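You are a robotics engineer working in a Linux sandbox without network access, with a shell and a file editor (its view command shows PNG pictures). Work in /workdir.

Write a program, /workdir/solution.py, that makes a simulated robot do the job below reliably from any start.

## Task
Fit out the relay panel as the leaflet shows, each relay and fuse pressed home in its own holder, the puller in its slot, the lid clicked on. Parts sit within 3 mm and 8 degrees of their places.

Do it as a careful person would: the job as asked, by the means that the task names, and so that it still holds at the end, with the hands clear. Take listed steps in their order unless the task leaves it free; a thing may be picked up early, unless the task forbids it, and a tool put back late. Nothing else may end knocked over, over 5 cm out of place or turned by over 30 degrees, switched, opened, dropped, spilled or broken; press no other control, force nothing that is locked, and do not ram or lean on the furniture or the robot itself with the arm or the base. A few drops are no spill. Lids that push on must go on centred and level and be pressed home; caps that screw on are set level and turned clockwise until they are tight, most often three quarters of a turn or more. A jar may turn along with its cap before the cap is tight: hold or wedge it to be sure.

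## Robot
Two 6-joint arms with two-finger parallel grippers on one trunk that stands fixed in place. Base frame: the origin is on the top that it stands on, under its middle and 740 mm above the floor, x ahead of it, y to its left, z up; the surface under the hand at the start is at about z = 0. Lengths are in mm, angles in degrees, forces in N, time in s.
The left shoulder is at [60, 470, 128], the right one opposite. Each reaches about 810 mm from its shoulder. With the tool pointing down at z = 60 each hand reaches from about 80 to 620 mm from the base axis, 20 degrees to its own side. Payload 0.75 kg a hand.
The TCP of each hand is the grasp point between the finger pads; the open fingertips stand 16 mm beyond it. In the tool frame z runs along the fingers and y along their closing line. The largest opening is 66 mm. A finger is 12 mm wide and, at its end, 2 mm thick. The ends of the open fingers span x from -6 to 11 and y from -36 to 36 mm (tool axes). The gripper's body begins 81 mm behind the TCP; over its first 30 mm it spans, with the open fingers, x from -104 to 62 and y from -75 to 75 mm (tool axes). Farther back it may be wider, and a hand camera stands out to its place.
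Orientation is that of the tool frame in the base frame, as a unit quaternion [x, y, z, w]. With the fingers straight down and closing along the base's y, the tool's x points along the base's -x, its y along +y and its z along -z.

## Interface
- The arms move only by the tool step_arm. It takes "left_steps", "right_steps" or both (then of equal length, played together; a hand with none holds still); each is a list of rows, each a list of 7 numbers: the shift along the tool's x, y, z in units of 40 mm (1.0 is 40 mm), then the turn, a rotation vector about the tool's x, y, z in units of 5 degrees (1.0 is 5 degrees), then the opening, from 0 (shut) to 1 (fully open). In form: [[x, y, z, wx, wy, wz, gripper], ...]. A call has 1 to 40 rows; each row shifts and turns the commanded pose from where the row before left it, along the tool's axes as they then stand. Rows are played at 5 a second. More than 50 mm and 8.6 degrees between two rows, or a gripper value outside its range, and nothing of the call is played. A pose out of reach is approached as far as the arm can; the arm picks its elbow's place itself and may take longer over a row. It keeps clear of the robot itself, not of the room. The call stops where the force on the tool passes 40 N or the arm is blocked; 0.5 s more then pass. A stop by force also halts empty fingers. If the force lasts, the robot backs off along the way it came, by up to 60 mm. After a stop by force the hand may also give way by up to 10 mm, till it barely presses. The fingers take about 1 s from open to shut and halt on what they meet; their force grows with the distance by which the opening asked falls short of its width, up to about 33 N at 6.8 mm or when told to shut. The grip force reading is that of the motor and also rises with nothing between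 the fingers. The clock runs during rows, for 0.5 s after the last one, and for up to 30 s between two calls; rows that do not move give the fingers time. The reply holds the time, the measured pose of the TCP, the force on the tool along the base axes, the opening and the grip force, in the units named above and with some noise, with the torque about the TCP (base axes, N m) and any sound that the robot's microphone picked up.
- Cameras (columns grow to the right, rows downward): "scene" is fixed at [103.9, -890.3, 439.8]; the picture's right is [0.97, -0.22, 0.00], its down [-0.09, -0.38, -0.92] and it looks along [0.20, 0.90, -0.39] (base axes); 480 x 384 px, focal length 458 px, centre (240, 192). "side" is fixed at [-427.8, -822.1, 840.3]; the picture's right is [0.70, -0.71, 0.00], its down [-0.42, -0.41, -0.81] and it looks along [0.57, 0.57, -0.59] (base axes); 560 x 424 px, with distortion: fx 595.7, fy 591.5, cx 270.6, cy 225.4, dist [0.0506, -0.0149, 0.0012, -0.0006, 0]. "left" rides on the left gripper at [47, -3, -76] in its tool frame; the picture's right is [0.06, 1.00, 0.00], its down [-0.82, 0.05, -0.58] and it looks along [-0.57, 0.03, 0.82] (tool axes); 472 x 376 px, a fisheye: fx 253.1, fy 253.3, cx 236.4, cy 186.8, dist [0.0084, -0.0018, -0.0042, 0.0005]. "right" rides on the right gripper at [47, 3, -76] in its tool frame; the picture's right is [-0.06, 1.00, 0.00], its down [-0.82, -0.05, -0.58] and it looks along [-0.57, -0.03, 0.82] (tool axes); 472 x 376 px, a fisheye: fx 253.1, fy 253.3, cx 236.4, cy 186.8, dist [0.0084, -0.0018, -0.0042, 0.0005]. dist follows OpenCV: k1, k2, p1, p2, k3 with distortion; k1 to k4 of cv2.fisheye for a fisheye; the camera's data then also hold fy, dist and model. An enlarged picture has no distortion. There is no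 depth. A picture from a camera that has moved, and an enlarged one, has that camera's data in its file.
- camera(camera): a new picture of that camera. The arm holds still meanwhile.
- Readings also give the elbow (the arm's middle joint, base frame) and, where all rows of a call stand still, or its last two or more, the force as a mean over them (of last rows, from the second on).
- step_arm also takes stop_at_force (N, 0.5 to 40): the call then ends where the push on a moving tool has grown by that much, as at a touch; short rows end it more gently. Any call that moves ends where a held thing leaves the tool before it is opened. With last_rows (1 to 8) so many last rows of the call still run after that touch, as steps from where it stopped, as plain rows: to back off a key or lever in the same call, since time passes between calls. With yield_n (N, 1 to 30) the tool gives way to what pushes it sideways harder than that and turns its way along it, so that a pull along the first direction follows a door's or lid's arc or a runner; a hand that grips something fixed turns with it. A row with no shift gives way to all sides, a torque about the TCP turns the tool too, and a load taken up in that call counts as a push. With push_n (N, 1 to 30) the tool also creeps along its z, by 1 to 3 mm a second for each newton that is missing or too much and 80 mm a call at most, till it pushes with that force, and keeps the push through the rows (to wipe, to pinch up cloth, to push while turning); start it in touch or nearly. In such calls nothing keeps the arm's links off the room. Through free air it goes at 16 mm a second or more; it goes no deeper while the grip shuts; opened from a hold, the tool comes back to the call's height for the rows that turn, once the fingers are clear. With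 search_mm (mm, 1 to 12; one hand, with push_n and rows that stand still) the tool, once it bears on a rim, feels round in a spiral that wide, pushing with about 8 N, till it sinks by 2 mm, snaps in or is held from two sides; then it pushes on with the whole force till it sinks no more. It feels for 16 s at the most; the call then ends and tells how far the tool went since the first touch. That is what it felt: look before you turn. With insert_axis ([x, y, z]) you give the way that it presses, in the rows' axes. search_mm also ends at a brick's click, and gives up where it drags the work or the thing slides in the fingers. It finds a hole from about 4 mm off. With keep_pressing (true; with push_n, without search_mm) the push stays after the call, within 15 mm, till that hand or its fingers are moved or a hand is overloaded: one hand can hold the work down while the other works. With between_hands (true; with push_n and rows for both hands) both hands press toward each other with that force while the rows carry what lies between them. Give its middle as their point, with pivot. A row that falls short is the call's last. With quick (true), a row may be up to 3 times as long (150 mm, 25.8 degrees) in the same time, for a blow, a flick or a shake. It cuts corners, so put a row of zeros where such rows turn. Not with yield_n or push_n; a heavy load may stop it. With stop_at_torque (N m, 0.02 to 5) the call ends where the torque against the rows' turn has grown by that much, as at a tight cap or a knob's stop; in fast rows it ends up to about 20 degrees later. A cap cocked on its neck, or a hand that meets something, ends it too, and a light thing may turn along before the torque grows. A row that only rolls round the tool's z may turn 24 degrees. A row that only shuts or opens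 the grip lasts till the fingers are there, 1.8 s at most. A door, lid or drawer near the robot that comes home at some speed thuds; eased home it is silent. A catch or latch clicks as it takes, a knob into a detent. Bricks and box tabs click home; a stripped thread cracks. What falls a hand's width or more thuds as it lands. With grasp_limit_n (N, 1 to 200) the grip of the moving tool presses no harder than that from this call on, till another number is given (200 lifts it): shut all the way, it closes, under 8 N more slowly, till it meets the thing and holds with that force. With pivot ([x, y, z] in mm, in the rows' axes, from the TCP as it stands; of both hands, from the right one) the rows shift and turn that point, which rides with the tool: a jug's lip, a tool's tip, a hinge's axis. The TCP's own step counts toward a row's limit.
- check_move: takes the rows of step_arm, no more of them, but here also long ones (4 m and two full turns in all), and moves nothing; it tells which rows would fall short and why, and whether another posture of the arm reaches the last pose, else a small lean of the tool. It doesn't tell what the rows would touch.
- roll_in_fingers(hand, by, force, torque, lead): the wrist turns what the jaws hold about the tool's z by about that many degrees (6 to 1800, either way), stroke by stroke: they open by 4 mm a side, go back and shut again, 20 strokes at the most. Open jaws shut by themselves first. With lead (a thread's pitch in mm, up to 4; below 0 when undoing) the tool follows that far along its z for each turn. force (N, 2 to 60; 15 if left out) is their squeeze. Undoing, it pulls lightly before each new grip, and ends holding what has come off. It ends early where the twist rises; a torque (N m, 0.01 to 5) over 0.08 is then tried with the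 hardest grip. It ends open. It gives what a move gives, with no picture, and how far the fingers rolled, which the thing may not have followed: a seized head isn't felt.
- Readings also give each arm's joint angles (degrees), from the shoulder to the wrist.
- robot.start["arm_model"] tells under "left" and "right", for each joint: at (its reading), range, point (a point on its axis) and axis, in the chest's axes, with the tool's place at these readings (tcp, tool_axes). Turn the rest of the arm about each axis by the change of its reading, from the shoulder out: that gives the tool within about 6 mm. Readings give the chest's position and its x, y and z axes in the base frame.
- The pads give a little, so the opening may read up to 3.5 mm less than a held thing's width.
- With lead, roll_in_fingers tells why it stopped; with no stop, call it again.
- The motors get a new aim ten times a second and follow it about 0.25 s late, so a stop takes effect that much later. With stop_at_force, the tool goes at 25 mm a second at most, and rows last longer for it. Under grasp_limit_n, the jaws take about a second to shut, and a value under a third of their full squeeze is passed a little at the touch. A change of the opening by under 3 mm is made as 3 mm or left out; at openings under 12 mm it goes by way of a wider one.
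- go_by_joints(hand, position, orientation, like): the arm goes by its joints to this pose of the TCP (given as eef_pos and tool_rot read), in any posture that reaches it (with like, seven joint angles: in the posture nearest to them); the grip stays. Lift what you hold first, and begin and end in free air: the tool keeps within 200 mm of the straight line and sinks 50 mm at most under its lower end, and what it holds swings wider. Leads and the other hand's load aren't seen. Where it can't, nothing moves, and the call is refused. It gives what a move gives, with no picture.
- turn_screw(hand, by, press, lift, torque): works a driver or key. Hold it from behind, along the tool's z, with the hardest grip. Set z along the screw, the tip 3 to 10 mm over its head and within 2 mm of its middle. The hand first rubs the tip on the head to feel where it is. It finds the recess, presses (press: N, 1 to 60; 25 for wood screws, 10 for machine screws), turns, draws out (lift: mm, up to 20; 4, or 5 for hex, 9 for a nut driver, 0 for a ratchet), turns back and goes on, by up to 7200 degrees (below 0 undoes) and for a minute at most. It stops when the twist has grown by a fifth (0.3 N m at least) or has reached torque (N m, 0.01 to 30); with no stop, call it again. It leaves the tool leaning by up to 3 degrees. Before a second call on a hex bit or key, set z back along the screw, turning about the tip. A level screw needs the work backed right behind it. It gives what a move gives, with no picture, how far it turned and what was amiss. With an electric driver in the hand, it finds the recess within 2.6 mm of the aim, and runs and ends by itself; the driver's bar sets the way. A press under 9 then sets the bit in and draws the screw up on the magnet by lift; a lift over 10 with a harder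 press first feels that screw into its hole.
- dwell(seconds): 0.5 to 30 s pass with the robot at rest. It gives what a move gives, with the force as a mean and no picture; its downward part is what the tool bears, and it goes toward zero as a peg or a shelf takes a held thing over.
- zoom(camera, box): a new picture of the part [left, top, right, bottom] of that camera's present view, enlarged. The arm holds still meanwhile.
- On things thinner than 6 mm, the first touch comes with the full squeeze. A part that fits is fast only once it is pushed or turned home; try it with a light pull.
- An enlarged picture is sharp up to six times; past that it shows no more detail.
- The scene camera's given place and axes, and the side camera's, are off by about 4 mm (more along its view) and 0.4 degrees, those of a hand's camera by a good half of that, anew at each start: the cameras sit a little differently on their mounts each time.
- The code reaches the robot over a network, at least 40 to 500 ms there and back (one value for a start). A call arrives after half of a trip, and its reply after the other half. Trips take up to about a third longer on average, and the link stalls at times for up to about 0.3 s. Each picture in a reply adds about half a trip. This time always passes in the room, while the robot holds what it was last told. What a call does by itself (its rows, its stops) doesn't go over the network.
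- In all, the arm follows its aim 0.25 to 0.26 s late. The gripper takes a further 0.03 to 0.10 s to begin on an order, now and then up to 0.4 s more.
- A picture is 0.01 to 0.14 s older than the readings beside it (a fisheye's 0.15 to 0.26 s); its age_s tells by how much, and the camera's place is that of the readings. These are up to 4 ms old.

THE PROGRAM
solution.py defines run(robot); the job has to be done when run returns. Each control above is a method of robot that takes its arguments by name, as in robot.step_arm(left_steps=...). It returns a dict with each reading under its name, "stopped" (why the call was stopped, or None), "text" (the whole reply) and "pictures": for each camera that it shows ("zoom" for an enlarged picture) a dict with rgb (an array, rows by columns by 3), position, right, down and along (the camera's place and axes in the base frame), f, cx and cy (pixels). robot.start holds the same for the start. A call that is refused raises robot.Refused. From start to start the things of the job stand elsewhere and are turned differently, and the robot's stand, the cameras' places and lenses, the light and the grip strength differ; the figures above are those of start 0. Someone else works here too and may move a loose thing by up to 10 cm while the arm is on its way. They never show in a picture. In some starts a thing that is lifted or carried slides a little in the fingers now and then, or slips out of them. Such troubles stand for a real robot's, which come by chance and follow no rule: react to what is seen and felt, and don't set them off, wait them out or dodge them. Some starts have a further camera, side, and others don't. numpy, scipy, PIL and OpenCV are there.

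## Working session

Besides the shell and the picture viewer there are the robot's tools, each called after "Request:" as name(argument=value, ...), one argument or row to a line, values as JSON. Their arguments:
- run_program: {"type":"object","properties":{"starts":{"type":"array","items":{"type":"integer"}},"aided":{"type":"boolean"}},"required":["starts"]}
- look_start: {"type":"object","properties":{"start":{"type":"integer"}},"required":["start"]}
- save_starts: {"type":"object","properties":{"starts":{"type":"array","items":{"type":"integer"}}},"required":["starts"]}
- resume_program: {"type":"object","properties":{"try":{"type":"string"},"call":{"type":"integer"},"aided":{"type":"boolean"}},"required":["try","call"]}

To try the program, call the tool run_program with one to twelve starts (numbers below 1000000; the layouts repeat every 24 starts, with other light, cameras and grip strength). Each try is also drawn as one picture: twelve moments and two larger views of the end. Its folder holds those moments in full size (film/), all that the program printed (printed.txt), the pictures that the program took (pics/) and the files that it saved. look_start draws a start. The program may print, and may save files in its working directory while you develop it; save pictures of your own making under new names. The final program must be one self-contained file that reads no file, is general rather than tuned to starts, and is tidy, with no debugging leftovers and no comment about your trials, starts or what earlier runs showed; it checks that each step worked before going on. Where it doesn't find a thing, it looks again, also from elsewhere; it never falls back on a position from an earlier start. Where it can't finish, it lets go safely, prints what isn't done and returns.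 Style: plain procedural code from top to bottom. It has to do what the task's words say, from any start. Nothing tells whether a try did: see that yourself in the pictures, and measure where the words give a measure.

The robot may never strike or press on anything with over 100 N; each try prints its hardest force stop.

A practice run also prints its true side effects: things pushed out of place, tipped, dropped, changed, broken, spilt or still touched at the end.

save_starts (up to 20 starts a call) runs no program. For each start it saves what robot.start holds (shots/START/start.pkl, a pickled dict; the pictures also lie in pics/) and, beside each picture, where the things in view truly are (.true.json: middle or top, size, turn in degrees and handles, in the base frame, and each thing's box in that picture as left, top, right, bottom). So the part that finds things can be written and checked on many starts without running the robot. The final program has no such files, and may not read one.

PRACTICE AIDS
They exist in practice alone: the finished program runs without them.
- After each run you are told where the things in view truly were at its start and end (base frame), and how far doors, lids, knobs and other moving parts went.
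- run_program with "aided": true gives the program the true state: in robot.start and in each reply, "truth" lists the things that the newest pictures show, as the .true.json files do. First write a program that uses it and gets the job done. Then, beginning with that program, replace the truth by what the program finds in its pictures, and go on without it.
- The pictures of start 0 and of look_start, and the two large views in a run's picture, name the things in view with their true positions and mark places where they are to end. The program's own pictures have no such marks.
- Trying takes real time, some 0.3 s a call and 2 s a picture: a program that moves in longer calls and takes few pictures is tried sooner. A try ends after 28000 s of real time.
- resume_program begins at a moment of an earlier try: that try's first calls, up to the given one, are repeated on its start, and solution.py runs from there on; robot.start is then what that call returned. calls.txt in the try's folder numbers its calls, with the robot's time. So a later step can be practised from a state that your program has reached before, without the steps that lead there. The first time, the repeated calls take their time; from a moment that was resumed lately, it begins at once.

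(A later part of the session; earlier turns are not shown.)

View /workdir/runs/041_start105/film.png

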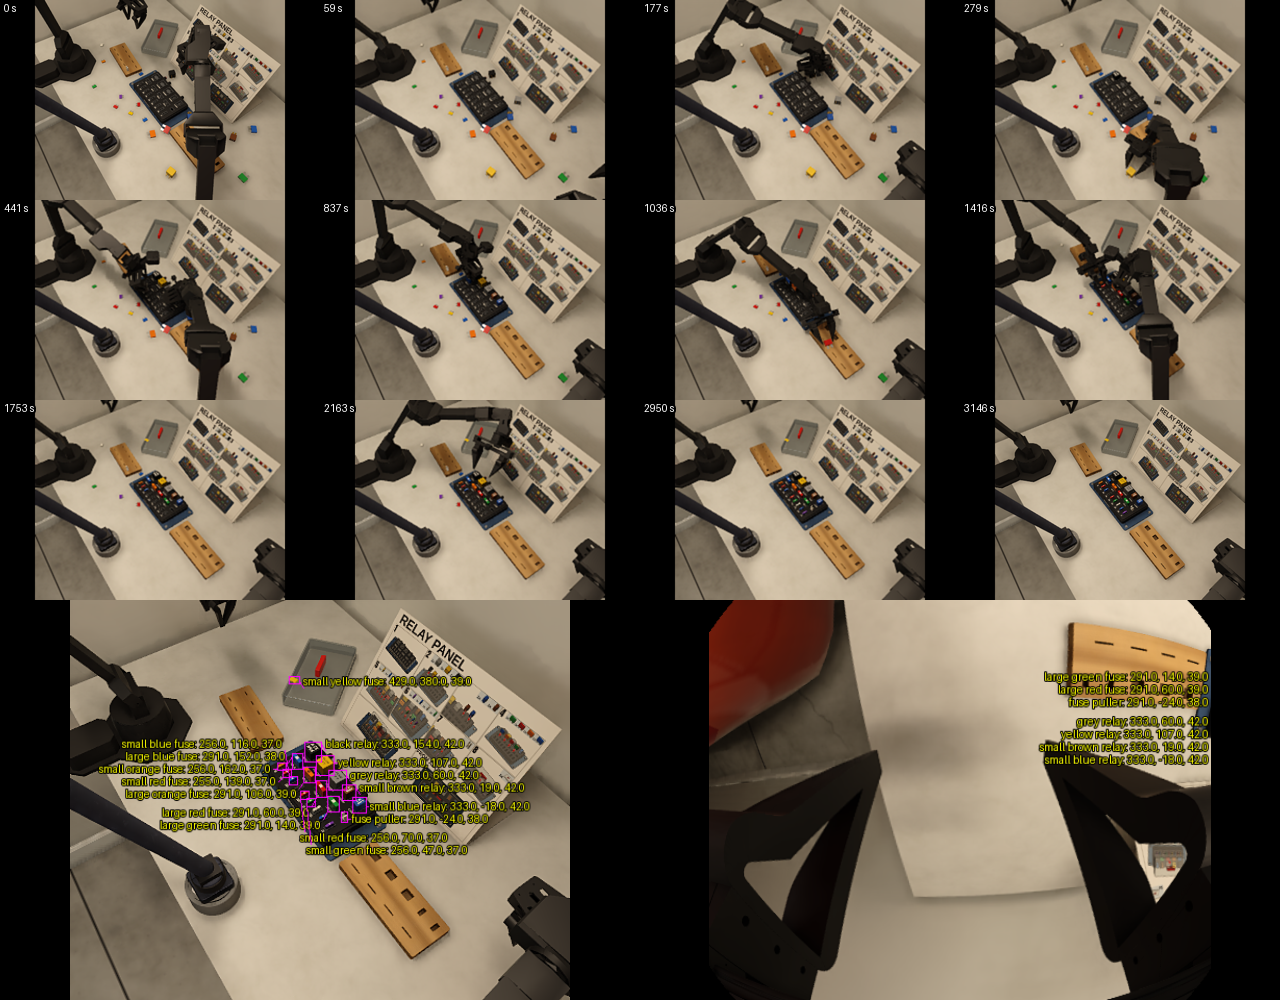

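```bash
cd /workdir; sed -n 420,900p solution.py
```

```text
    ("small yellow fuse", "mini", (-39, 23), "20", (5.4, 8.2)),
    ("small red fuse", "mini", (-39, 0), "10", (5.4, 7.4)),
    ("small green fuse", "mini", (-39, -23), "30", (5.2, 8.2)),
    ("small white fuse", "mini", (-39, -46), "25", (5.4, 8.2)),
    ("small blue fuse", "mini", (-39, -69), "15", (5.8, 7.8)),
    ("small purple fuse", "mini", (-39, -92), "3", (5.2, 4.5)),
    ("fuse puller", "puller", (-4, -94), "", None),
]
PANEL = {}


def mark_template(size, text, blur, cell):
    """What a holder's rim or a printed label looks like from above."""
    half = [int(np.ceil((s / 2 + (1.0 if text else 1.5)) / cell)) for s in size]
    X, Y = np.meshgrid(*[(np.arange(8 * n + 4) - 4 * n - 1.5) * cell / 4 for n in half], indexing="ij")
    if text:
        sheet = np.zeros((120, 420), np.uint8)
        cv2.putText(sheet, text, (20, 90), cv2.FONT_HERSHEY_SIMPLEX, 3, 255, 12, cv2.LINE_AA)
        x, y, w, h = cv2.boundingRect(sheet)
        image = sample(sheet, np.stack([x + w / 2 - 0.5 + Y * w / size[1], y + h / 2 - 0.5 + X * h / size[0]], -1)) / 255
    else:
        image = np.abs(np.maximum(np.abs(X) - size[0] / 2, np.abs(Y) - size[1] / 2)) < 1.0
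    image = cv2.resize(image.astype(np.float32), (2 * half[1] + 1, 2 * half[0] + 1), interpolation=cv2.INTER_AREA)
    return cv2.GaussianBlur(image, (0, 0), blur / cell, borderType=cv2.BORDER_CONSTANT)


def draw_panel():
    """Templates of the single marks, and a rough one of the whole top."""
    marks, whole = [], np.zeros((131, 221), np.float32)
    for index, (_, kind, (x, y), text, size) in enumerate(HOLDERS):
        found = [((x, y, COLLAR_HEIGHT), RIM[kind], "")]
        if text:
            found.append(((PRINT_X[kind], y + (0.0 if text[0] == "1" or kind in ("cube", "micro") else 0.2), 0), size, text))
        for place, extent, words in found:
            marks.append(dict(holder=index, place=np.array(place), text=words, image=mark_template(extent, words, 0.5, 0.25)))
            small = mark_template(extent, words, 0.8, 1.0) * (1.0 if words else 0.5)
            i, j = round(65 - place[0]) - small.shape[0] // 2, round(110 - place[1]) - small.shape[1] // 2
            whole[i:i + small.shape[0], j:j + small.shape[1]] += small
    PANEL.update(marks=marks, whole=whole - cv2.GaussianBlur(whole, (0, 0), 3), sights=[], filled={})


def peak(scores):
    """The best score and its place, to a fraction of a cell, from the middle of the array."""
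    _, best, _, (j, i) = cv2.minMaxLoc(scores)
    if not (0 < i < scores.shape[0] - 1 and 0 < j < scores.shape[1] - 1):
        return -1.0, np.zeros(2)
    fine = [0.5 * (a - b) / (a - 2 * best + b - 1e-9)
            for a, b in (scores[[i - 1, i + 1], j], scores[i, [j - 1, j + 1]])]
    return best, np.array([i, j]) + fine - (np.array(scores.shape) - 1) / 2


def plan_view(picture, image, to_camera, middle, shape, cell):
    """The image laid on a level plane: rows run along -x, columns along -y."""
    X, Y = np.meshgrid(*[-(np.arange(n) - (n - 1) / 2) * cell for n in shape], indexing="ij")
    return sample(image, project(picture, apply(to_camera, np.stack([X, Y, 0 * X], -1) + middle)))


def brightness(picture):
    return np.sqrt(picture["rgb"].mean(2, dtype=np.float32))


def rough_panel(picture, C, reach, turns, heights):
    """Corrects a camera pose in the panel's frame by matching the whole top."""
    grey, whole = brightness(picture), PANEL["whole"]
    best = (-np.inf, C)
    for height in heights:
        for turn in turns:
            tried = twist([0, 0, height, 0, 0, turn]) @ C
            view = plan_view(picture, grey, inv(tried), (0, 0, 1), np.array(whole.shape) + 2 * reach, 1.0)
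            view = np.clip(view - cv2.GaussianBlur(view, (0, 0), 3), -1, 1)
            score, place = peak(cv2.matchTemplate(view, whole, cv2.TM_CCORR))
            if score > best[0]:
                best = (score, shifted(tried, [*place, 0]))
    return best[1]


def fine_panel(picture, C, reaches=(6, 4, 2.5), spread=(25, 5), least=5):
    """Fits a camera pose in the panel's frame to the marks; gives it, how many agree, and its covariance."""
    grey, scale, first = brightness(picture), 253 / picture["f"], C
    for reach in reaches:
        to_camera, places, pixels = inv(C), [], []
        for mark in PANEL["marks"]:
            covered = not mark["text"] and mark["holder"] in PANEL["filled"]
            if covered or not inside(picture, project(picture, apply(to_camera, mark["place"])), 5):
                continue
            view = plan_view(picture, grey, to_camera, mark["place"], np.array(mark["image"].shape) + int(8 * reach), 0.25)
            score, place = peak(cv2.matchTemplate(view, mark["image"], cv2.TM_CCOEFF_NORMED))
            if score > (0.55 if mark["text"] else 0.35):
                places.append(mark["place"])
                pixels.append(project(picture, apply(to_camera, mark["place"] - [*place * 0.25, 0])))
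        if len(places) < least:
            return first, 0, None

        def misfit(v):
            seen = project(picture, apply(inv(twist(v) @ C), places))
            return np.r_[scale * (seen - pixels).ravel(), 0.25 * twist_of(twist(v) @ C @ inv(first)) / np.repeat(spread, 3)]

        solved = least_squares(misfit, np.zeros(6), loss="cauchy", f_scale=(reach / 3.2) ** 1.7, max_nfev=12)
        C = twist(solved.x) @ C
    agreed = int(np.sum(np.hypot(*solved.fun[:-6].reshape(-1, 2).T) < 0.6))
    return C, agreed, np.linalg.inv(solved.jac.T @ solved.jac + 1e-6 * np.eye(6)) * 0.25 ** 2


def sight_panel(picture, reach, turns=range(-6, 7, 2), least=12):
    """The camera's pose in the panel's frame, kept for the calibration; None if the panel doesn't show.
    Since the holders stand at even steps, a weak match is compared with those a step or two aside."""
    rough, fits = rough_panel(picture, inv(PANEL["pose"]) @ camera_of(picture), reach, turns, (-10, 0, 10)), []
    for aside in (0, 46, -46, 23, -23) if reach > 23 else (0,):
        fits.append(fine_panel(picture, shifted(rough, [0, aside, 0])))
        if fits[-1][1] > 25:
            break
    C, agreed, covariance = max(fits, key=lambda fit: fit[1])
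    if agreed < least:
        return None
    whiten = np.linalg.inv(np.linalg.cholesky(covariance + np.diag([0.15] * 3 + [0.05] * 3) ** 2))
    PANEL["sights"].append(dict(hand=picture["hand"], q=picture["q"], seen=inv(C), whiten=whiten))
    return C


def calibrate():
    """Fits both arms' errors and the panel's place and turn to all sightings."""
    def misfit(v):
        PANEL["pose"] = twist([v[0], v[1], PANEL_HEIGHT, 0, 0, v[2]])
        for hand, errors in zip(HANDS, v[3:].reshape(2, -1)):
            set_errors(hand, errors)
        off = [s["whiten"] @ twist_of(inv(PANEL["pose"]) @ camera_of(s) @ s["seen"]) for s in PANEL["sights"]]
        return np.r_[np.ravel(off), v[3:] / np.tile(ERROR_SPREAD, 2)]

    v = np.r_[twist_of(PANEL["pose"])[[0, 1, 5]], ARM[HANDS[0]]["errors"], ARM[HANDS[1]]["errors"]]
    for step in range(5):
        off = misfit(v)
        if step in (0, 2):
            slopes = np.array([(misfit(v + change) - off) / 0.01 for change in 0.01 * np.eye(len(v))])
        weight = 1 / np.hypot(1, off / 2.5) if step else 1.0
        v = v - np.linalg.solve(slopes * weight @ slopes.T, slopes @ (weight * off))
    return misfit(v)


# ---------------------------------------------------------------- the parts
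# Part frame: origin under the middle of the body, z from the blades to the head, x along the blades' width.
# The lid's body is its handle, and its shell hangs where the others have blades.
#   blades  their width, how far their middles stand from the axis in x and in y, and their length
#   blob    the radius of the part's patch on the map
#   hold    the height at which the pads take it; axes: those of its axes that may lie between them
#   seat    the height of its origin over the panel's top when it is home
#   way     how far it sinks from the first touch; short: how much of that is left to the fingertips
#   held    how much of the way may be left when it is let go
#   aim     how well it is centred before it is lowered
#   probe   the force that may bear on it before it is known to have entered; push: the force after that

KINDS = {
    "cube": dict(body=(28, 28, 25), round=1.2, blades=(6.6, 7.2, 7.1, 10.2), blob=13.0, hold=12.0, axes=(0, 1),
                 seat=0, way=10.2, short=2.0, held=5.6, aim=0.6, probe=10, push=30),
    "micro": dict(body=(23, 15.5, 25), round=1.4, blades=(6.3, 5, 2.8, 10.2), blob=11.0, hold=12.0, axes=(0, 1),
                  seat=0, way=10.2, short=2.0, held=5.6, aim=0.6, probe=10, push=30),
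    "maxi": dict(body=(29.2, 8.9, 21.6), round=0.6, blades=(8.2, 8.2, 0, 12.8), blob=11.5, hold=12.0, axes=(0,),
                 seat=0, way=12.8, short=2.5, held=7.0, aim=0.6, probe=10, push=30),
    "mini": dict(body=(19.1, 5.0, 12.3), round=0.5, blades=(5.3, 4.65, 0, 6.6), blob=6.5, hold=7.5, axes=(0,),
                 seat=0, way=6.6, short=2.8, held=3.6, aim=0.55, probe=14, push=26),
    "puller": dict(body=(12, 8, 36), round=0.5, blades=(0, 0, 0, 0), blob=6.0, hold=25.0, axes=(0, 1),
                   seat=-12, way=15.45, short=0.3, held=2.5, aim=0.7, probe=8, push=10),
    "lid": dict(body=(60, 11.6, 23), round=1.0, blades=(0, 116, 67.6, 36), blob=20.0, hold=12.0, axes=(1,),
                seat=30, way=6.0, short=-1.0, held=3.3, aim=0.9, probe=10, push=30),
}
HUES = {"red": (0, 9), "orange": (15, 11), "brown": (13, 7), "yellow": (40, 12), "green": (124, 35),
        "blue": (233, 18), "purple": (272, 20), "wood": (26, 9)}
PAD = np.array([3.2, 0, 12.5])


def lattice(xs, ys, zs):
    return np.stack(np.meshgrid(xs, ys, zs, indexing="ij"), -1).reshape(-1, 3).astype(float)


def colour_of(name):
    return {"fuse puller": "white", "lid": "red"}.get(name) or name.split()[-2]


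def blade_block(kind):
    width, x, y, length = KINDS[kind]["blades"]
    return x + width / 2, y + 0.4, length


def body_corners(kind):
    w, t, body = KINDS[kind]["body"]
    return lattice([-w / 2, w / 2], [-t / 2, t / 2], [0, body])


def part_points(kind):
    (w, t, body), (x, y, length) = KINDS[kind]["body"], blade_block(kind)
    xs, ys = [np.linspace(-half, half, int(half / 12) + 2) for half in (x, y)]
    return np.concatenate([lattice([-w / 2, 0, w / 2], [-t / 2, t / 2], [0, body]), lattice(xs, ys, [-length, 0])])


def middle_of(kind, T):
    return apply(T, UP * KINDS[kind]["body"][2] / 2)


def holder_pose(index, half_turns=0):
    """The pose of a part that is home; no index means the lid."""
    kind, place = ("lid", (0, 0)) if index is None else HOLDERS[index][1:3]
    turn = np.pi * (half_turns + 0.5 * (kind not in ("micro", "mini")))
    return PANEL["pose"] @ pose(rz(turn), [*place, KINDS[kind]["seat"]])


# ---------------------------------------------------------------- keeping clear
# Everything on the table is a box: a pose and half sizes.

ROOM = {}
PARTS = []


def box(frame, low, high):
    low, high = np.array(low, float), np.array(high, float)
    return frame @ shifted(np.eye(4), (low + high) / 2), (high - low) / 2


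def furnish():
    """Puts the robot's own body, the panel and the walls behind and left of the table into the room."""
    P, base = PANEL["pose"], np.eye(4)
    ROOM.update(
        body=[box(pose(ry(np.radians(-20)), 0), (-30, -30, 0), (30, 30, 600)), box(base, (-45, -45, 0), (45, 45, 45))]
        + [box(base, (-10, y - 70, 0), (130, y + 70, 170)) for y in (470, -470)]
        + [box(pose(rz(turn), [60, y, 0]), (-100, -42, 0), (100, 42, 20)) for y in (470, -470) for turn in np.arange(4) * np.pi / 4],
        walls=[box(P, (425, -900, -34), (525, 900, 900)), box(P, (-900, 678, -34), (525, 778, 900))],
        panel=[box(P, (-68, -116, -34), (68, 116, -6)), box(P, (-64, -112, -6), (64, 112, COLLAR_HEIGHT))],
        plate=[box(P, (-74.5, -145, -34), (74.5, 145, -28))],
        bolts=[box(P, (x - 5.5, y - 5.5, -28), (x + 5.5, y + 5.5, -24)) for x in (-60, 60) for y in (-133, 133)],
        glands=[box(P, (68, y - 8, -26), (84, y + 8, -9)) for y in (70, 35, -61)])


def finger_section(z):
    """The finger's x range, and its inner and outer face counted from the pad, at a height along the tool."""
    back = 16 - z
    return (max(-1.8 - 0.38 * back, -27), 8.2 + 0.21 * back if back < 52 else 28), (0.05 * back, min(2 + 0.35 * back, 25))


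def finger_points():
    points = []
    for z in (16, 13, 10, 6, 2, -3, -8, -14, -20, -28, -36, -44, -52, -62, -72):
        xs, ys = finger_section(z)
        points += [lattice(np.linspace(*xs, 4), ys, [z]), lattice(xs, [np.mean(ys)], [z])]
    return np.concatenate(points)


FINGER = finger_points()
PALM = np.concatenate([
    lattice([-27, 0, 27], np.linspace(-75, 75, 9), [-79, -100]),
    lattice([62], [-10, 10], [-82]), lattice([52], [-10, 10], [-70]), lattice([40], [-10, 10], [-79]),
    lattice([-101], [-23, 0, 23], [-96]), lattice([-111], [-23, 0, 23], [-118]), lattice([-80], [-23, 0, 23], [-105, -130]),
    lattice([-60], [-23, 23], [-113]),
    [[45 * np.cos(a), 45 * np.sin(a), z] for a in np.arange(8) * np.pi / 4 for z in (-135, -175, -220)]])


def hand_points(opening):
    half = FINGER + [0, opening / 2, 0]
    return np.concatenate([half, half * [1, -1, 1], PALM])


def part_boxes(part):
    """The boxes of a part, or one that surely holds it if only its place is known."""
    (w, t, body), (x, y, length) = KINDS[part["kind"]]["body"], blade_block(part["kind"])
    if part["pose"] is None:
        half, height = body / 2 + 0.7 * length + 3, w if part["kind"] == "micro" else t
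        return [box(shifted(np.eye(4), part["place"]), (-half, -half, -t / 2), (half, half, height - t / 2 + 2))]
    return [box(part["pose"], (-w / 2, -t / 2, 0), (w / 2, t / 2, body)), box(part["pose"], (-x, -y, -length), (x, y, 0))]


def arm_boxes(hand, q):
    _, roots, _ = chain(hand, q + ARM[hand]["offsets"])
    T, boxes = tool_at(hand, q), []
    for low, high in zip(roots[1:3], roots[2:4]):
        axes = np.linalg.svd([high - low])[2].T
        boxes.append((pose(axes, (low + high) / 2), np.array([175, 40, 40.0])))
    return boxes + [box(T, (-27, -45, -79), (28, 45, 16)), box(T, (-30, -75, -135), (30, 75, -79)),
                    box(T, (-111, -25, -135), (62, 25, -70)), box(T, (-45, -45, -235), (45, 45, -135))]


def obstacles(without=None, more=(), loose=True):
    boxes = [b for group in ROOM.values() for b in group] + list(more)
    for part in PARTS if loose else []:
        if part is not without and part["place"] is not None:
            boxes += part_boxes(part)
    frames = np.array([inv(frame) for frame, _ in boxes])
    return frames[:, :3, :3], frames[:, :3, 3], np.array([half for _, half in boxes])


def box_distance(local, half):
    out = np.abs(local) - half
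    return np.linalg.norm(np.maximum(out, 0), axis=-1) + np.minimum(out.max(-1), 0)


def distances(points, boxes, within=60.0):
    """Each point's distance to the nearest box, up to a limit."""
    R, t, half = boxes
    middle = (points.min(0) + points.max(0)) / 2
    near = box_distance(R @ middle + t, half) < np.linalg.norm(points.max(0) - middle) + within
    if not near.any():
        return np.full(len(points), within)
    local = points @ R[near].transpose(0, 2, 1) + t[near, None]
    return np.minimum(box_distance(local, half[near, None]).min(0), within)


def from_foot(hand, points):
    """How far points lie outside the eight-sided room that the robot keeps free around an arm's foot."""
    x, y, z = np.moveaxis(np.abs(points - shoulder(hand) * [1, 1, 0]), -1, 0)
    return np.maximum.reduce([x - 106, y - 100, 0.707 * (x + y) - 110, z - 85])


def foot_room(hand, q, points):
    return from_foot(hand, apply(forward(hand, q), points)).min()


def clearance(hand, q, boxes, points, margins=0.0):
    """How near the tool's points and the arm come to the boxes, the table or the arm's foot."""
    axes, roots, T = chain(hand, q + ARM[hand]["offsets"])
    tool, upper = apply(ARM[hand]["foot"] @ T, points), roots[2] - roots[1]
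    bend = roots[1] + np.cos(UPPER_BEND) * (np.cos(UPPER_BEND) * upper - np.sin(UPPER_BEND) * np.cross(axes[1], upper))
    arm = distances(np.r_[[bend], np.linspace(roots[2], roots[3], 8)], boxes, 110) - np.r_[42, [50] * 8]
    return min((np.minimum(distances(tool, boxes), tool[:, 2]) - margins).min(), arm.min(),
               foot_room(hand, q, points) + 2 if from_foot(hand, T[:3, 3]) < 150 else np.inf)


def way_to(hand, goal, boxes, points, margin):
    """Joint angles to pass through so that the hand keeps clear of everything; None if there is no such way.
    The margin narrows toward the two ends, down to the room that there is."""
    start = ARM[hand]["q"]
    ends = [(q, tool_at(hand, q)[:3, 3], clearance(hand, q, boxes, points)) for q in (start, goal)]

    def is_clear(a, b, widening):
        for q in joint_path(hand, a, b, 20, 5):
            here = tool_at(hand, q)[:3, 3]
            needed = min([margin] + [room - 1 + widening * np.linalg.norm(here - place) for _, place, room in ends])
            if clearance(hand, q, boxes, points) < needed:
                return False
        return True

    def raised(q, by, otherwise):
        T = tool_at(hand, q)
        for inward in (0, 0.5, 1.5):
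            toward = (shoulder(hand) - T[:3, 3]) * [1, 1, 0]
            above = joints_for(hand, shifted(T, by * (UP + inward * toward / np.linalg.norm(toward))))
            if within_limits(above):
                return above
        return otherwise

    if ends[1][2] < -3:
        return None
    home, first, last = home_joints(hand), start, goal
    routes, detours = [[goal]], []
    for by in (40, 90, 160):
        first, last = raised(start, by, first), raised(goal, by, last)
        routes += [[first, goal], [last, goal], [first, last, goal]]
        stops = first + (last - first) * CHANCE.integers(2, size=(12, 6)) + CHANCE.normal(0, 0.2, (12, 6))
        detours = [[first, stop, last, goal] for stop in [home, *stops] if within_limits(stop, 5)] + detours
    for widening in (0.15, 0.04):
        for route in routes + [[home, goal]] + detours:
            if all(is_clear(a, b, widening) for a, b in zip([start] + route, route)):
                return route
    return None


def other_than(hand):
    return HANDS[1 - HANDS.index(hand)]


def travel(hand, T, held=None, rest=1, margin=22.0, beside=False):
    """Takes the hand through free air to a pose, beside the other arm or with that one sent home first."""
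    goal, other = joints_for(hand, T), other_than(hand)
    if not within_limits(goal):
        return False
    if not ARM[hand]["known"]:
        resync(hand)
    if not beside and not go_home(other) and go_home(hand, held):
        go_home(other)
    points = hand_points(max(ARM[hand]["width"], 66 * ARM[hand]["grip"]))
    if held is not None:
        points = np.concatenate([points, apply(held["in_hand"], part_points(held["kind"]))])
    route = way_to(hand, goal, obstacles(held, arm_boxes(other, ARM[other]["q"])), points, margin)
    if route is None:
        return False
    path = [q for a, b in zip([ARM[hand]["q"]] + route, route) for q in joint_path(hand, a, b)]
    return follow(hand, path, rest)


def home_joints(hand):
    return joints_for(hand, pose(DOWN, [290, 450 * SIDE[hand], 250]))


def go_home(hand, held=None):
    home = home_joints(hand)
    return np.abs(ARM[hand]["q"] - home)[:3].max() < 0.1 or travel(hand, tool_at(hand, home), held, rest=0, beside=True)


def viewing(target, R, distance, aim=(-0.66, 0, 0.75)):
    """The tool pose that has the target so far before the camera, just beyond the fingertips."""
    return pose(R, np.asarray(target) - R @ (np.array(aim) * distance + LENS))


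def go_to_view(hand, target, distance, unlike=(), slant=0.0):
    """Puts the camera over a point, as nearly upright (or at the given slant) as the arm and the room allow."""
    boxes, points, choices = obstacles(), hand_points(66), []
    ARM[hand]["grip"] = 1.0
    for yaw in range(0, 360, 20):
        for tilt in (-10, 5, 20, 32, 42, 55):
            for lean in (0, -20, 20):
                for far in (1.0, 1.4):
                    T = viewing(target, tool_turn(yaw, tilt, lean), distance * far)
                    q = joints_for(hand, T)
                    if within_limits(q, JOINT_RESERVE + 2):
                        ray = (apply(T, LENS) - target) / (distance * far)
                        cost = abs(np.degrees(np.arccos(min(ray[2], 1))) - slant) + 50 * (far - 1)
                        cost += 0.25 * np.degrees(np.abs(q - ARM[hand]["q"])).max()
                        cost += sum(max(0, 80 - 200 * np.linalg.norm(ray - seen)) for seen in unlike)
                        choices.append((cost, len(choices), T, q, ray))
    for _, _, T, q, ray in sorted(choices)[:150]:
        if clearance(hand, q, boxes, points) > 24 and travel(hand, T, rest=2):
            if ARM[hand]["width"] < 55:
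                set_grip(hand, 66, rest=4)
            return ray
    return None


# ---------------------------------------------------------------- the map of the table
# Every wide picture is laid on the table's plane in units of the table's own colour. Their median
# shows each thing's footprint, free of glare, shadows and what stands in the way.

MAP_LOW, MAP_SHAPE, CELL = np.array([-60.0, -600.0]), (400, 600), 2.0
GRID = lattice(*[MAP_LOW[k] + CELL * np.arange(MAP_SHAPE[k]) for k in (0, 1)], [0]).reshape(*MAP_SHAPE, 3)
MAP = {}


def cells_of(points):
    return tuple(np.clip(np.int32((points[..., :2] - MAP_LOW) / CELL + 0.5), 0, np.array(MAP_SHAPE) - 1).T)


def under(boxes, points=GRID, grow=0.0):
    """The height of the boxes over points of the table; zero where there is none."""
    height = np.zeros(np.shape(points)[:-1])
    for frame, half in boxes:
        covered = np.all(np.abs(apply(inv(frame), points))[..., :2] < half[:2] + grow, -1)
        height = np.maximum(height, covered * (frame[2, 3] + half[2]))
    return height


def lid_boxes():
    """The loose lid's handle and shell, once they are found."""
    return [b for part in PARTS if part["kind"] == "lid" and part["pose"] is not None for b in part_boxes(part)]


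def floor_at(points):
    return np.maximum(under(ROOM["plate"] + ROOM["panel"] + ROOM["racks"], points), under(lid_boxes()[1:], points, -3))


def finger_mask(picture, opening, grow=3):
    """The pixels that the hand's own fingers cover."""
    to_camera = inv(camera_of(picture)) @ tool_at(picture["hand"], picture["q"])
    mask = np.zeros(picture["rgb"].shape[:2], np.uint8)
    levels = np.unique(FINGER[:, 2])
    for side in (1, -1):
        for low, high in zip(levels, levels[1:]):
            slab = FINGER[(FINGER[:, 2] >= low) & (FINGER[:, 2] <= high)]
            seen = apply(to_camera, (slab + [0, opening / 2, 0]) * [1, side, 1])
            if picture.get("model") == "fisheye" or seen[:, 2].min() > 5:
                cv2.fillConvexPoly(mask, cv2.convexHull(project(picture, seen).astype(np.int32)), 1)
    return cv2.dilate(mask, np.ones((2 * grow + 1, 2 * grow + 1), np.uint8)) > 0


def table_tint(pictures):
    """The colour cast of the bare table in a camera's pictures."""
    colours = np.concatenate([p["rgb"][::6, ::6].reshape(-1, 3) for p in pictures]).astype(np.float32)
    light = colours.mean(1)
    pale = (light > 0.7 * np.percentile(light, 80)) & (colours.max(1) < 245) & (np.ptp(colours, axis=1) < 0.45 * light)
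    return np.median(colours[pale] / light[pale, None], 0)


def unburnt(picture):
    """The picture as floats, with the table's cast given back to what is overexposed to white."""
    rgb, tint = picture["rgb"].astype(np.float32), ARM[picture["hand"]]["tint"]
    neutral = (rgb / tint).max(2, keepdims=True) * tint
    return np.where((rgb > 250) & np.all(rgb > 0.92 * np.minimum(neutral, 255), 2, keepdims=True), neutral, rgb)
```

```bash
cd /workdir; sed -n 900,1330p solution.py
```

```text
def table_shade(image, usable, size, tint):
    """The bare table's colour at each pixel of an image, shadows included."""
    light = image.mean(2)
    level = np.percentile(light[usable], 80)
    bare = usable & (np.ptp(image / tint, axis=2) < 0.16 * light) & (light > 0.4 * level)
    weight = cv2.GaussianBlur(np.float32(bare), (0, 0), size) + 1e-3
    filled = np.where(bare, light, (cv2.GaussianBlur(np.float32(light * bare), (0, 0), size) + 1e-3 * level) / weight)
    return cv2.medianBlur(np.uint8(filled / 1.25), 4 * int(size / 1.5) + 1)[..., None] * 1.25 * tint + 1.0


def lay_out(picture, ground):
    """A wide picture on the map: its colours against the table's, and how much each cell counts."""
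    C = camera_of(picture)
    seen = apply(inv(C), ground)
    pixels = project(picture, seen)
    hidden = sample(np.uint8(finger_mask(picture, picture["opening"], 6)), pixels) > 0
    distance = np.linalg.norm(seen, axis=2)
    steep = (C[2, 3] - ground[..., 2]) / distance
    usable = inside(picture, pixels, 3) & ~hidden & (seen[..., 2] > 0.45 * distance) & (steep > 0.5)
    for hand in HANDS:
        usable &= np.hypot(*(ground - shoulder(hand)).transpose(2, 0, 1)[:2]) > 70
    image = sample(unburnt(picture), pixels)
    if usable.sum() < 500:
        return np.zeros((*MAP_SHAPE, 4), np.float32), np.zeros(MAP_SHAPE, np.float32)
    colours = np.float32(image / table_shade(image, usable, 14, ARM[picture["hand"]]["tint"]))
    edges = np.abs(ndimage.gaussian_laplace(np.log(image.mean(2) + 10), 1.0))
    edges = cv2.GaussianBlur(np.minimum(edges / 0.03, 1), (0, 0), 2)
    return np.dstack([colours, edges]), np.float32(usable * steep ** 4 * (300 / distance))


def draw_map(pictures):
    ground = GRID + (floor_at(GRID)[..., None] + 4) * UP
    colours, weights = map(np.array, zip(*[lay_out(picture, ground) for picture in pictures]))
    total = weights.sum(0)
    result = np.ones((*MAP_SHAPE, 4), np.float32)
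    for k in range(4):
        order = np.argsort(colours[..., k], 0)
        middle = (np.cumsum(np.take_along_axis(weights, order, 0), 0) >= total / 2).argmax(0)
        result[..., k] = np.take_along_axis(colours[..., k], np.take_along_axis(order, middle[None], 0), 0)[0]
    result[total == 0] = (1, 1, 1, 0)
    MAP.update(colours=result[..., :3], edges=result[..., 3], heights=ground[..., 2] - 4,
               wrong=[(name, place, 0.45) for name, place, _ in MAP.get("wrong", [])])


def match_rectangle(scores, size, turns, region, filled):
    """The score and the frame of the best place for a rectangle, be it filled or a mere outline."""
    reach = int(np.hypot(*size) / 2 / CELL) + 5
    points = lattice(*[CELL * np.arange(-reach, reach + 1)] * 2, [0]).reshape(2 * reach + 1, -1, 3)
    best = (-np.inf, None)
    for turn in np.radians(turns):
        out = (np.abs(points @ rz(turn))[..., :2] - np.array(size) / 2).max(-1)
        kernel = np.exp(-(out / 2.5) ** 2) if not filled else -out * np.exp(-(out / 5) ** 2)
        found = cv2.filter2D(np.float32(scores), -1, np.float32(kernel / kernel[kernel > 0].sum()), borderType=cv2.BORDER_CONSTANT)
        _, score, _, (j, i) = cv2.minMaxLoc(found, np.uint8(region))
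        if score > best[0]:
            best = (score, pose(rz(turn), GRID[i, j]))
    return best


def dark_lines():
    light = MAP["colours"].mean(2)
    return np.clip(cv2.morphologyEx(light, cv2.MORPH_BLACKHAT, np.ones((7, 7), np.uint8)), 0, 0.2) * (light > 0.4) / 0.2


def find_leaflet():
    """Puts the leaflet into the room; tells whether its foot showed."""
    ahead = apply(inv(PANEL["pose"]), GRID)[..., 0]
    score, frame = match_rectangle(dark_lines(), (0, 416), np.arange(-25, 25.1, 0.5), (ahead > 120) & (ahead < 300), False)
    MAP["leaflet"] = frame
    ROOM["leaflet"] = [box(frame @ pose(ry(np.radians(22)), 0), (-4, -216, -70), (170, 216, 320))]
    return score > 0.25


def find_racks():
    """Puts the two racks into the room; tells whether they showed."""
    wood, aside, racks = likeness(MAP["colours"], "wood"), apply(inv(PANEL["pose"]), GRID)[..., 1], []
    for side, size in ((-1, (92, 227)), (1, (84, 201))):
        turn = turn_of(match_rectangle(wood, size, np.arange(-90, 90, 3), side * aside > 60, True)[1])[2]
        score, frame = match_rectangle(wood, size, turn + np.arange(-2, 2.1, 0.5), side * aside > 60, True)
        if score < 0.25:
            return False
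        racks.append(box(frame, (-size[0] / 2, -size[1] / 2, 0), (size[0] / 2, size[1] / 2, 17)))
    ROOM["racks"] = racks
    return True


def spot_lid(lid):
    """Gives the lid the pose in which its outline shows on the map."""
    taken = under([box(MAP["leaflet"], (-5, -215, 0), (400, 215, 1))] + ROOM["racks"] + ROOM["plate"], grow=3) > 0
    room = cv2.distanceTransform(np.uint8(~taken), cv2.DIST_L2, 3) * CELL
    region = (room > 55) & (GRID[..., 0] > 100) & (np.abs(GRID[..., 1]) < 540)
    score, frame = match_rectangle(dark_lines() * ~taken, (230, 134), np.arange(0, 180, 1.5), region, False)
    if score > 0.25:
        set_pose(lid, shifted(frame, UP * blade_block("lid")[2]))


def spot_puller(puller):
    """Expects the puller upright in a corner of the left rack: the near inner one, and every third time the opposite one."""
    puller["guesses"] = puller.get("guesses", 0) + 1
    frame = ROOM["racks"][1][0] @ pose(rz(np.pi * (puller["guesses"] % 3 == 0)), 0)
    set_pose(puller, pose(frame[:3, :3] @ rz(np.pi / 2), apply(frame, [-22, -76, 0]) * [1, 1, 0] + 4 * UP))


def set_pose(part, T):
    part.update(pose=T, place=None if T is None else middle_of(part["kind"], T))


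def open_ground():
    """Where loose parts can show on the map."""
    x, y, _ = GRID.transpose(2, 0, 1)
    behind, aside, _ = apply(inv(MAP["leaflet"]), GRID).transpose(2, 0, 1)
    free = (under(ROOM["glands"], grow=1) + under(ROOM["seated"], grow=5) + under(lid_boxes()[:1], grow=14) == 0)
    free &= under(lid_boxes()[1:], grow=-3) < MAP["heights"] + 10
    free &= (behind < -5) | (np.abs(aside) > 220 + 0.3 * behind)
    free &= (np.abs(y) < 560) & (x > -35) & (x < PANEL["pose"][0, 3] + 385) & (np.hypot(np.maximum(x, 0), y) > 58)
    return free & (np.minimum(*[from_foot(hand, GRID) for hand in HANDS]) > 2) & ((x > 60) | (np.abs(y) < 358))


def map_likeness(colour):
    """How much each cell of the map looks like a part of that colour, and not like what it lies on.
    Since glare can wash a colour out, any thing on the bare table looks a little like every part."""
    colours = MAP["colours"]
    on_panel, on_plate, on_rack = [under(ROOM[name], grow=by) > 0 for name, by in (("panel", 7), ("plate", 3), ("racks", 3))]
    (hue, saturation), light = hue_of(colours), colours.max(-1)
    if colour in HUES:
        alike = likeness(colours, colour) * ~(on_rack & (np.abs(hue - 26) < 12))
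        alike *= {"brown": ramp(light, 1.0, 0.8), "orange": ramp(light, 0.6, 0.85)}.get(colour, 1)
    else:
        alike = {"black": ramp(light, 0.7, 0.35) * ~on_panel,
                 "white": (0.4 * ramp(light, 0.75, 0.9) + 0.6 * ramp(light, 0.95, 1.1)) * (under(ROOM["bolts"], grow=2) == 0),
                 "grey": ramp(light - 0.2 * on_plate, 0.2, 0.4) * (0.4 + 0.6 * ramp(light, 1.0, 0.9))}[colour]
        alike = alike * np.maximum(ramp(saturation, 0.6, 0.4), ramp(light, 0.25, 0.17))
    if colour == "blue":
        excess = colours[..., 2] - colours[..., 0]
        alike *= np.where(on_plate, ramp(excess / np.percentile(excess[on_plate & ~on_panel], 70), 1.3, 1.9), 1)
    edges = cv2.morphologyEx(MAP["edges"], cv2.MORPH_CLOSE, np.ones((9, 9), np.uint8))
    solid = ramp(edges, 0.25, 0.55) if colour in HUES else ramp(edges, 0.4, 0.75)
    by_lid, by_fixtures = under(lid_boxes(), grow=12) > 0, under(ROOM["plate"] + ROOM["racks"] + ROOM["glands"], grow=9) > 0
    solid *= np.where(by_lid, {"black": 0.5, "grey": 0.3, "white": 0.3}.get(colour, 0.7), 1)
    if colour == "white":
        solid *= np.where(under(ROOM["plate"] + ROOM["racks"], grow=16) > 0, 0.4, 1)
    loose = solid * np.maximum(alike, 0.28 * ~(by_lid | by_fixtures))
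    return np.where(on_plate | on_rack, alike * np.where(on_panel, 0.35, 0.7), loose)


def spot_parts():
    """Gives each part that has no place yet the spot of the map that looks most like it, the clear cases first."""
    free, r, likenesses = open_ground(), np.hypot(*np.mgrid[-16:17, -16:17]) * CELL, {}
    for least in (np.inf, 0.4, 0.12):
        for part in sorted(PARTS, key=lambda p: (p["colour"] not in HUES, -KINDS[p["kind"]]["blob"])):
            radius, colour = KINDS[part["kind"]]["blob"], part["colour"]
            if part["place"] is None and part["kind"] != "lid" and least < np.inf:
                if colour not in likenesses:
                    likenesses[colour] = map_likeness(colour)
                disc, ring = r <= radius, np.abs(r - 1.5 * radius - 10) < 3
                scores = cv2.filter2D(np.float32(likenesses[colour] * free), -1, np.float32(disc / disc.sum() - ring / ring.sum()))
                for _, place, trust in [spot for spot in MAP["wrong"] if spot[0] == part["name"]]:
                    scores[np.linalg.norm((GRID - place)[..., :2], axis=2) < 20] *= trust
                i, j = np.unravel_index(cv2.GaussianBlur(scores, (0, 0), 1.5).argmax(), MAP_SHAPE)
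                if scores[i, j] > least:
                    part["place"] = GRID[i, j] + UP * (floor_at(GRID[i, j]) + KINDS[part["kind"]]["body"][1] / 2)
            if part["place"] is not None and part["kind"] != "lid":
                free &= np.linalg.norm((GRID - part["place"])[..., :2], axis=2) > radius + 12


def wipe(part):
    """Takes a part that has been picked up off the map."""
    gone = np.linalg.norm((GRID - part["place"])[..., :2], axis=2) < KINDS[part["kind"]]["blob"] + 14
    MAP["colours"][gone], MAP["edges"][gone] = 1.0, 0.0


# ---------------------------------------------------------------- fitting a part's edges to pictures

OUTLINES = {}
PULLER_BLOCKS = [((0, 0, 10), (12, 8, 20)), ((4.7, 0, 28), (2.6, 8, 16)), ((-4.7, 0, 28), (2.6, 8, 16))]
MERIT = np.array([1, 0.25, 0.5, 0.25])


def outline(kind):
    """The part's edges in short pieces: middle, direction, length, the two faces that meet there."""
    if kind not in OUTLINES:
        size = KINDS[kind]
        axes, pieces = np.eye(3), []
        for middle, extent in PULLER_BLOCKS if kind == "puller" else [(UP * size["body"][2] / 2, size["body"])]:
            half = np.array(extent) / 2 - size["round"]
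            for k in range(3):
                count = int(np.clip(half[k] / 3, 1, 4))
                length = max(2 * half[k] - 1, 1.2) / count
                for a, b in ((1, 1), (1, -1), (-1, 1), (-1, -1)):
                    first, second = a * axes[k - 1], b * axes[k - 2]
                    for along in (np.arange(count) - (count - 1) / 2) * length:
                        place = middle + (first + second) * half + along * axes[k]
                        if kind != "puller" or not (abs(place[2] - 20) < 1 and abs(place[0]) > 3):
                            pieces.append((place, axes[k], length, first, second, False))
        width, x, y, length = size["blades"]
        for root in np.unique(lattice([-x, x], [-y, y], [0]), axis=0) if width else []:
            pieces.append((root - length * UP, axes[0], width - 2.5, -UP, -UP, True))
            for side in (axes[0], -axes[0]):
                for depth in (0.27, 0.65):
                    pieces.append((root + side * width / 2 - depth * length * UP, UP, 0.38 * length, side, side, True))
        OUTLINES[kind] = [np.array(column) for column in zip(*pieces)]
    return OUTLINES[kind]


def hue_of(colours):
    """Hue (degrees) and saturation in linear light, where glare and shade leave the hue alone."""
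    light = np.maximum(colours, 1e-3) ** 2.2
    a, b = light[..., 0] - (light[..., 1] + light[..., 2]) / 2, (light[..., 1] - light[..., 2]) * 0.866
    return np.degrees(np.arctan2(b, a)), np.hypot(a, b) / light.max(-1)


def ramp(values, zero, one):
    return np.clip((values - zero) / (one - zero), 0, 1)


def likeness(colours, colour):
    """How much colours, given against the table's, look like the named one."""
    hue, saturation = hue_of(colours)
    light = colours.max(-1)
    if colour == "black":
        return ramp(light, 0.6, 0.35) * np.maximum(ramp(saturation, 0.6, 0.4), ramp(light, 0.2, 0.12))
    if colour == "grey":
        return ramp(light, 0.97, 0.85) * ramp(light, 0.2, 0.3) * ramp(saturation, 0.4, 0.25)
    if colour == "white":
        return ramp(colours.min(-1), 1.0, 1.08) * ramp(saturation, 0.4, 0.25)
    middle, spread = HUES[colour]
    return ramp(np.abs((hue - middle + 180) % 360 - 180), 1.3 * spread, 0.8 * spread) * ramp(saturation, 0.15, 0.4)


def prepared(picture, colour, on_table=True):
    """A picture made ready for edge fitting: log colours, likeness to the part's colour, and where it is free."""
    rgb = unburnt(picture)
    free = ~finger_mask(picture, picture["opening"], 4)
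    tint = ARM[picture["hand"]]["tint"]
    if on_table:
        small = cv2.resize(rgb, None, fx=0.25, fy=0.25, interpolation=cv2.INTER_AREA)
        usable = cv2.resize(np.uint8(free), small.shape[1::-1], interpolation=cv2.INTER_NEAREST) > 0
        shade = cv2.resize(np.float32(table_shade(small, usable, 24, tint)), rgb.shape[1::-1])
    else:
        shade = 150 * tint
    colours = np.float32(cv2.GaussianBlur(rgb, (0, 0), 1.5) / shade)
    alike = likeness(colours, colour) * (on_table or colour in HUES)
    return dict(picture=picture, camera=camera_of(picture), free=np.float32(free), colours=colours,
                faint=0.05 if on_table and colour == "white" else 0.12,
                image=np.float32(np.dstack([np.log(cv2.GaussianBlur(rgb, (0, 0), 0.7) + 20), alike])))


def seen_edges(kind, eye):
    """The pieces of edge that show from a point in the part's frame, with their outward direction."""
    middle, along, length, first, second, blade = outline(kind)
    ray = eye - middle
    ray /= np.linalg.norm(ray, axis=1)[:, None]
    out = np.cross(along, ray)
    across = np.linalg.norm(out, axis=1)
    out *= (np.sign(np.sum(out * (first + second), 1) + 1e-9) / (across + 1e-9))[:, None]
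    facing = np.stack([np.sum(first * ray, 1), np.sum(second * ray, 1)])
    rim = (facing.max(0) > 0) & (facing.min(0) <= 0) & ~blade
    crease = (facing.min(0) > 0.12) & ~blade
    radius = KINDS[kind]["round"]
    middle = middle + radius * (rim[:, None] * out + crease[:, None] * (first + second) * 0.707)
    half = np.array(KINDS[kind]["body"]) / 2 + 0.3
    enter = (np.array([-half, half])[:, None] + UP * (half[2] - 0.3) - middle) / (ray + 1e-9)
    covered = (enter.min(0).max(1) < enter.max(0).min(1)) & (enter.max(0).min(1) > 0)
    shown = (rim | crease | (blade & ~covered)) & (across > 0.3)
    return middle[shown], along[shown], length[shown] * across[shown], out[shown], rim[shown], blade[shown]


def behind_fingers(points, eye, opening):
    """Which points, given in a tool's frame, that tool's fingers hide from the eye."""
    lengths = np.linalg.norm(eye - points, axis=1, keepdims=True)
    rays = (eye - points) / lengths
    steps = np.clip(np.sum((-20 * UP - points) * rays, 1, keepdims=True) + np.arange(-60, 60, 1.5), 0, lengths - 15)
    x, y, z = (points[:, None] + rays[:, None] * steps[..., None]).transpose(2, 0, 1)
    back, out = 16 - z, np.abs(y) - opening / 2
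    return ((back > -1) & (x > -2.8 - 0.38 * back) & (x < 9.2 + 0.21 * back)
            & (out > 0.05 * back - 0.2) & (out < 3 + 0.35 * back)).any(1)


def search_edges(view, kind, T, reach):
    """Looks across each piece of edge for the step in the picture; gives how far off it is and how clear."""
    to_camera = inv(view["camera"]) @ T
    middle, along, length, out, rim, blade = seen_edges(kind, inv(to_camera)[:3, 3])
    centre, beside, onward = project(view["picture"], apply(to_camera, [middle, middle + 0.5 * out, middle + 0.5 * along]))
    step = max(reach / 10, 0.1)
    offsets = np.arange(-14, 15) * step
    spots = centre[:, None] + 2 * (onward - centre)[:, None] * (length[:, None] * np.linspace(-0.4, 0.4, 6))[..., None]
    pixels = spots[:, :, None] + 2 * (beside - centre)[:, None, None] * offsets[:, None]
    profile = sample(view["image"], pixels.reshape(-1, 29, 2)).reshape(-1, 6, 29, 4).mean(1)
    free = (sample(view["free"], spots) * inside(view["picture"], spots, 3)).min(1) > 0.5
    if "holder" in view:
        to_tool = inv(view["holder"])
        free &= ~behind_fingers(apply(to_tool @ T, middle), apply(to_tool, view["camera"][:3, 3]), view["opening"])
    change = (profile[:, 5:26] + profile[:, 6:27] - profile[:, 3:24] - profile[:, 2:23])[..., :3] / 2
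    strength = np.linalg.norm(change, axis=2)
    strength = np.maximum(strength - np.median(strength, axis=1, keepdims=True), 0)
    clear = strength / (strength + view["faint"])
    summed = np.cumsum(np.pad(profile[..., 3], ((0, 0), (1, 0))), 1)
    falls = (summed[:, 4:25] - summed[:, :21] - summed[:, 9:30] + summed[:, 5:26]) / 4
    merit = (clear * (1 + np.where(rim[:, None], 1.0, 0.0) * falls) + 0.05 * strength) * (1 - 0.4 * np.linspace(-1, 1, 21) ** 2)
    best = np.clip(merit.argmax(1), 1, 19)
    low, top, high = np.take_along_axis(strength, best[:, None] + [-1, 0, 1], 1).T
    offset = (best - 10 + np.clip(0.5 * (high - low) / np.maximum(2 * top - low - high, 1e-6), -0.5, 0.5)) * step
    pick = np.arange(len(best)), best
    return dict(middle=middle, out=out, offset=offset, length=length * free, clear=clear[pick], falls=falls[pick],
                rim=rim, blade=blade, alike=profile[:, :6, 3].mean(1))


def fit_part(views, kind, T, reaches, prior=None, blades=True):
    """Moves the part's pose onto the edges. prior: a pose, and its spread in the part's axes (mm, degrees)."""
    centre = shifted(np.eye(4), UP * KINDS[kind]["body"][2] / 2)
    anchor, spread = prior or (T, [8, 8, 8, 15, 15, 15])
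    for reach in reaches:
        found = [search_edges(view, kind, T, reach) for view in views]
        e = {key: np.concatenate([f[key] for f in found]) for key in found[0]}
        rows = np.c_[e["out"], np.radians(np.cross(e["middle"] - centre[:3, 3], e["out"]))]
        trust = np.where(e["rim"], 1.0, np.where(e["blade"], 0.5 * blades, 0.25)) * e["clear"] ** 2 * e["length"] / 6
        strayed = inv(anchor @ centre) @ T @ centre
        strayed, stiff = np.r_[strayed[:3, 3], turn_of(strayed)], 1 / np.array(spread, float) ** 2
        scale, change = 0.1 + 0.2 * reach, np.zeros(6)
        for _ in range(4):
            weight = trust / (scale ** 2 + (rows @ change - e["offset"]) ** 2)
            change = np.linalg.solve(rows.T * weight @ rows + np.diag(stiff), rows.T @ (weight * e["offset"]) - stiff * strayed)
        T = T @ centre @ twist(change) @ inv(centre)
    return T


def judge(views, kind, T):
    """Shares of the outline, the inner edges and the blades that lie on steps, and of the body that has its colour."""
    found = [search_edges(view, kind, T, 1.2) for view in views]
    e = {key: np.concatenate([f[key] for f in found]) for key in found[0]}
    hit = e["clear"] * np.exp(-(e["offset"] / 0.6) ** 2)

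    def share(values, which):
        return float(np.sum((values * e["length"])[which]) / (np.sum(e["length"][which]) + 5))

    return np.array([share(hit, e["rim"]), share(hit, ~e["rim"] & ~e["blade"]), share(hit, e["blade"]), share(e["alike"], e["rim"])])


def lying(kind, x, y, floor, heading, on_edge=False):
    """The pose of a part on its side: x, y of the body's middle, heading from the blades to the head."""
    w, t, body = KINDS[kind]["body"]
    R = rz(np.radians(heading)) @ np.array([[0, 0, 1], [1, 0, 0], [0, 1, 0.0]]) @ rz(np.pi / 2 * on_edge)
    return pose(R, np.array([x, y, floor + (w if on_edge else t) / 2]) - R[:, 2] * body / 2)


def same_box(kind, T):
    """All the poses that put a body of about this shape in the same place."""
    size, centre = np.array(KINDS[kind]["body"]), shifted(np.eye(4), UP * KINDS[kind]["body"][2] / 2)
    poses = []
    for R in Rotation.create_group("O").as_matrix().round():
        if np.abs(np.abs(R) @ size - size).max() < 3.5 and R[:, 0].sum() > 0:
            poses.append(T @ centre @ pose(R, 0) @ inv(centre))
    return poses


def locate(views, kind, place, floor=0.0, thorough=False):
    """The pose of a part near a place, and how well it agrees with the pictures."""
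    def merit(T):
        return judge(views, kind, T) @ MERIT

    flat = [8, 8, 8, 4, 15, 4] if len(views) > 1 else [8, 1, 8, 1, 15, 1]
    starts = [(lying(kind, *place[:2], floor, heading), flat) for heading in range(0, 90 if kind == "cube" else 180, 22)]
    if thorough:
        chance = np.random.default_rng(0)
        centre = shifted(np.eye(4), UP * KINDS[kind]["body"][2] / 2)
        for count in range(60):
            T = lying(kind, *place[:2], floor + 3, chance.uniform(0, 360), kind != "cube" and count % 6 == 0)
            if count % 6 == 1:
                T = pose(rz(chance.uniform(0, np.pi)), [*place[:2], floor])
            tilt = 25 if kind == "cube" else 14
            starts.append((T @ centre @ twist(chance.normal(0, [5, 2, 5, tilt, 0, tilt])) @ inv(centre), [8, 8, 8, 15, 15, 15]))
    bodies = []
    for T, spread in starts:
        for reach in (8, 6, 4, 3, 2):
            T = fit_part(views, kind, T, [reach], (T, spread), blades=False)
        bodies.append((judge(views, kind, T) @ [1, 0.25, 0, 0.25], len(bodies), T))
    poses, tried = [], []
    for _, _, T in sorted(bodies, reverse=True)[:5]:
        corners = apply(T, body_corners(kind))
        if all(np.linalg.norm(corners[:, None] - other, axis=2).min(1).max() > 3 for other in tried):
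            tried.append(corners)
            poses += [fit_part(views, kind, turned, (2.5, 1.5, 1, 1)) for turned in same_box(kind, T)]
    merits = [merit(T) for T in poses]
    best = int(np.argmax(merits))
    rivals = [m for m, T in zip(merits, poses) if np.abs(T[:3, 0] @ poses[best][:3, 0]) < 0.8 or T[:3, 2] @ poses[best][:3, 2] < 0.8]
    return poses[best], merits[best], merits[best] - max(rivals)


def recentred(views, kind, place):
    """The middle of the patch of the part's colour that lies nearest to a place."""
    patch = lattice(*[np.arange(-30, 31.0)] * 2, [0]).reshape(61, 61, 3) + place
    alike = np.prod([sample(v["image"][..., 3], project(v["picture"], apply(inv(v["camera"]), patch))) + 0.05 for v in views], 0)
    alike = np.maximum(alike ** (1 / len(views)) - 0.2, 0)
    for _ in range(6):
        weight = alike * (np.linalg.norm(patch - place, axis=2) < KINDS[kind]["blob"] + 7)
        place = (np.tensordot(weight, patch, 2) + 20 * place) / (weight.sum() + 20)
    return place


def body_colour(views, kind, T):
    """The colour of the part's best lit face, against the table's, in the view with the least glare."""
    size, colours = np.array(KINDS[kind]["body"]), []
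    axis = int(np.abs(T[2, :3]).argmax())
    face = lattice(*[[np.sign(T[2, k]) * 0.5] if k == axis else np.linspace(-0.35, 0.35, 7) for k in range(3)])
    for view in views:
        pixels = project(view["picture"], apply(inv(view["camera"]) @ T, (face + UP / 2) * size))
        colours.append(np.median(sample(view["colours"], pixels[None])[0], 0))
    return min(colours, key=np.min)


def body_hue(views, kind, T):
    """The hue of the part's vivid pixels that aren't overexposed; None if there are too few."""
    hues = []
    for view in views:
        corners = project(view["picture"], apply(inv(view["camera"]) @ T, body_corners(kind)))
        mask = cv2.fillConvexPoly(np.zeros_like(view["free"]), cv2.convexHull(corners.astype(np.int32)), 1) * view["free"]
        unclipped = cv2.dilate(view["picture"]["rgb"].max(2), np.ones((3, 3), np.uint8)) < 250
        hue, saturation = hue_of(view["colours"][(mask > 0) & unclipped])
        hues += list(np.exp(1j * np.radians(hue[saturation > 0.6])))
    return np.degrees(np.angle(np.mean(hues))) if len(hues) > 30 else None


# ---------------------------------------------------------------- looking

# yaw, tilt, distance and sideways aim of the views from which an arm learns its errors
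PANEL_VIEWS = ((90, 20, 260, 30), (90, 50, 260, 30), (90, 35, 180, -30), (135, 30, 210, 30), (180, 10, 200, 40),
               (20, 35, 190, 50), (-10, 10, 230, 50), (-90, -15, 230, 50), (-110, -30, 280, 30))
# points of the table, on a hand's own side, that the map's pictures are aimed at
TABLE_VIEWS = ((120, 110), (130, 300), (300, 480), (330, 270), (470, 130), (540, 380))
```

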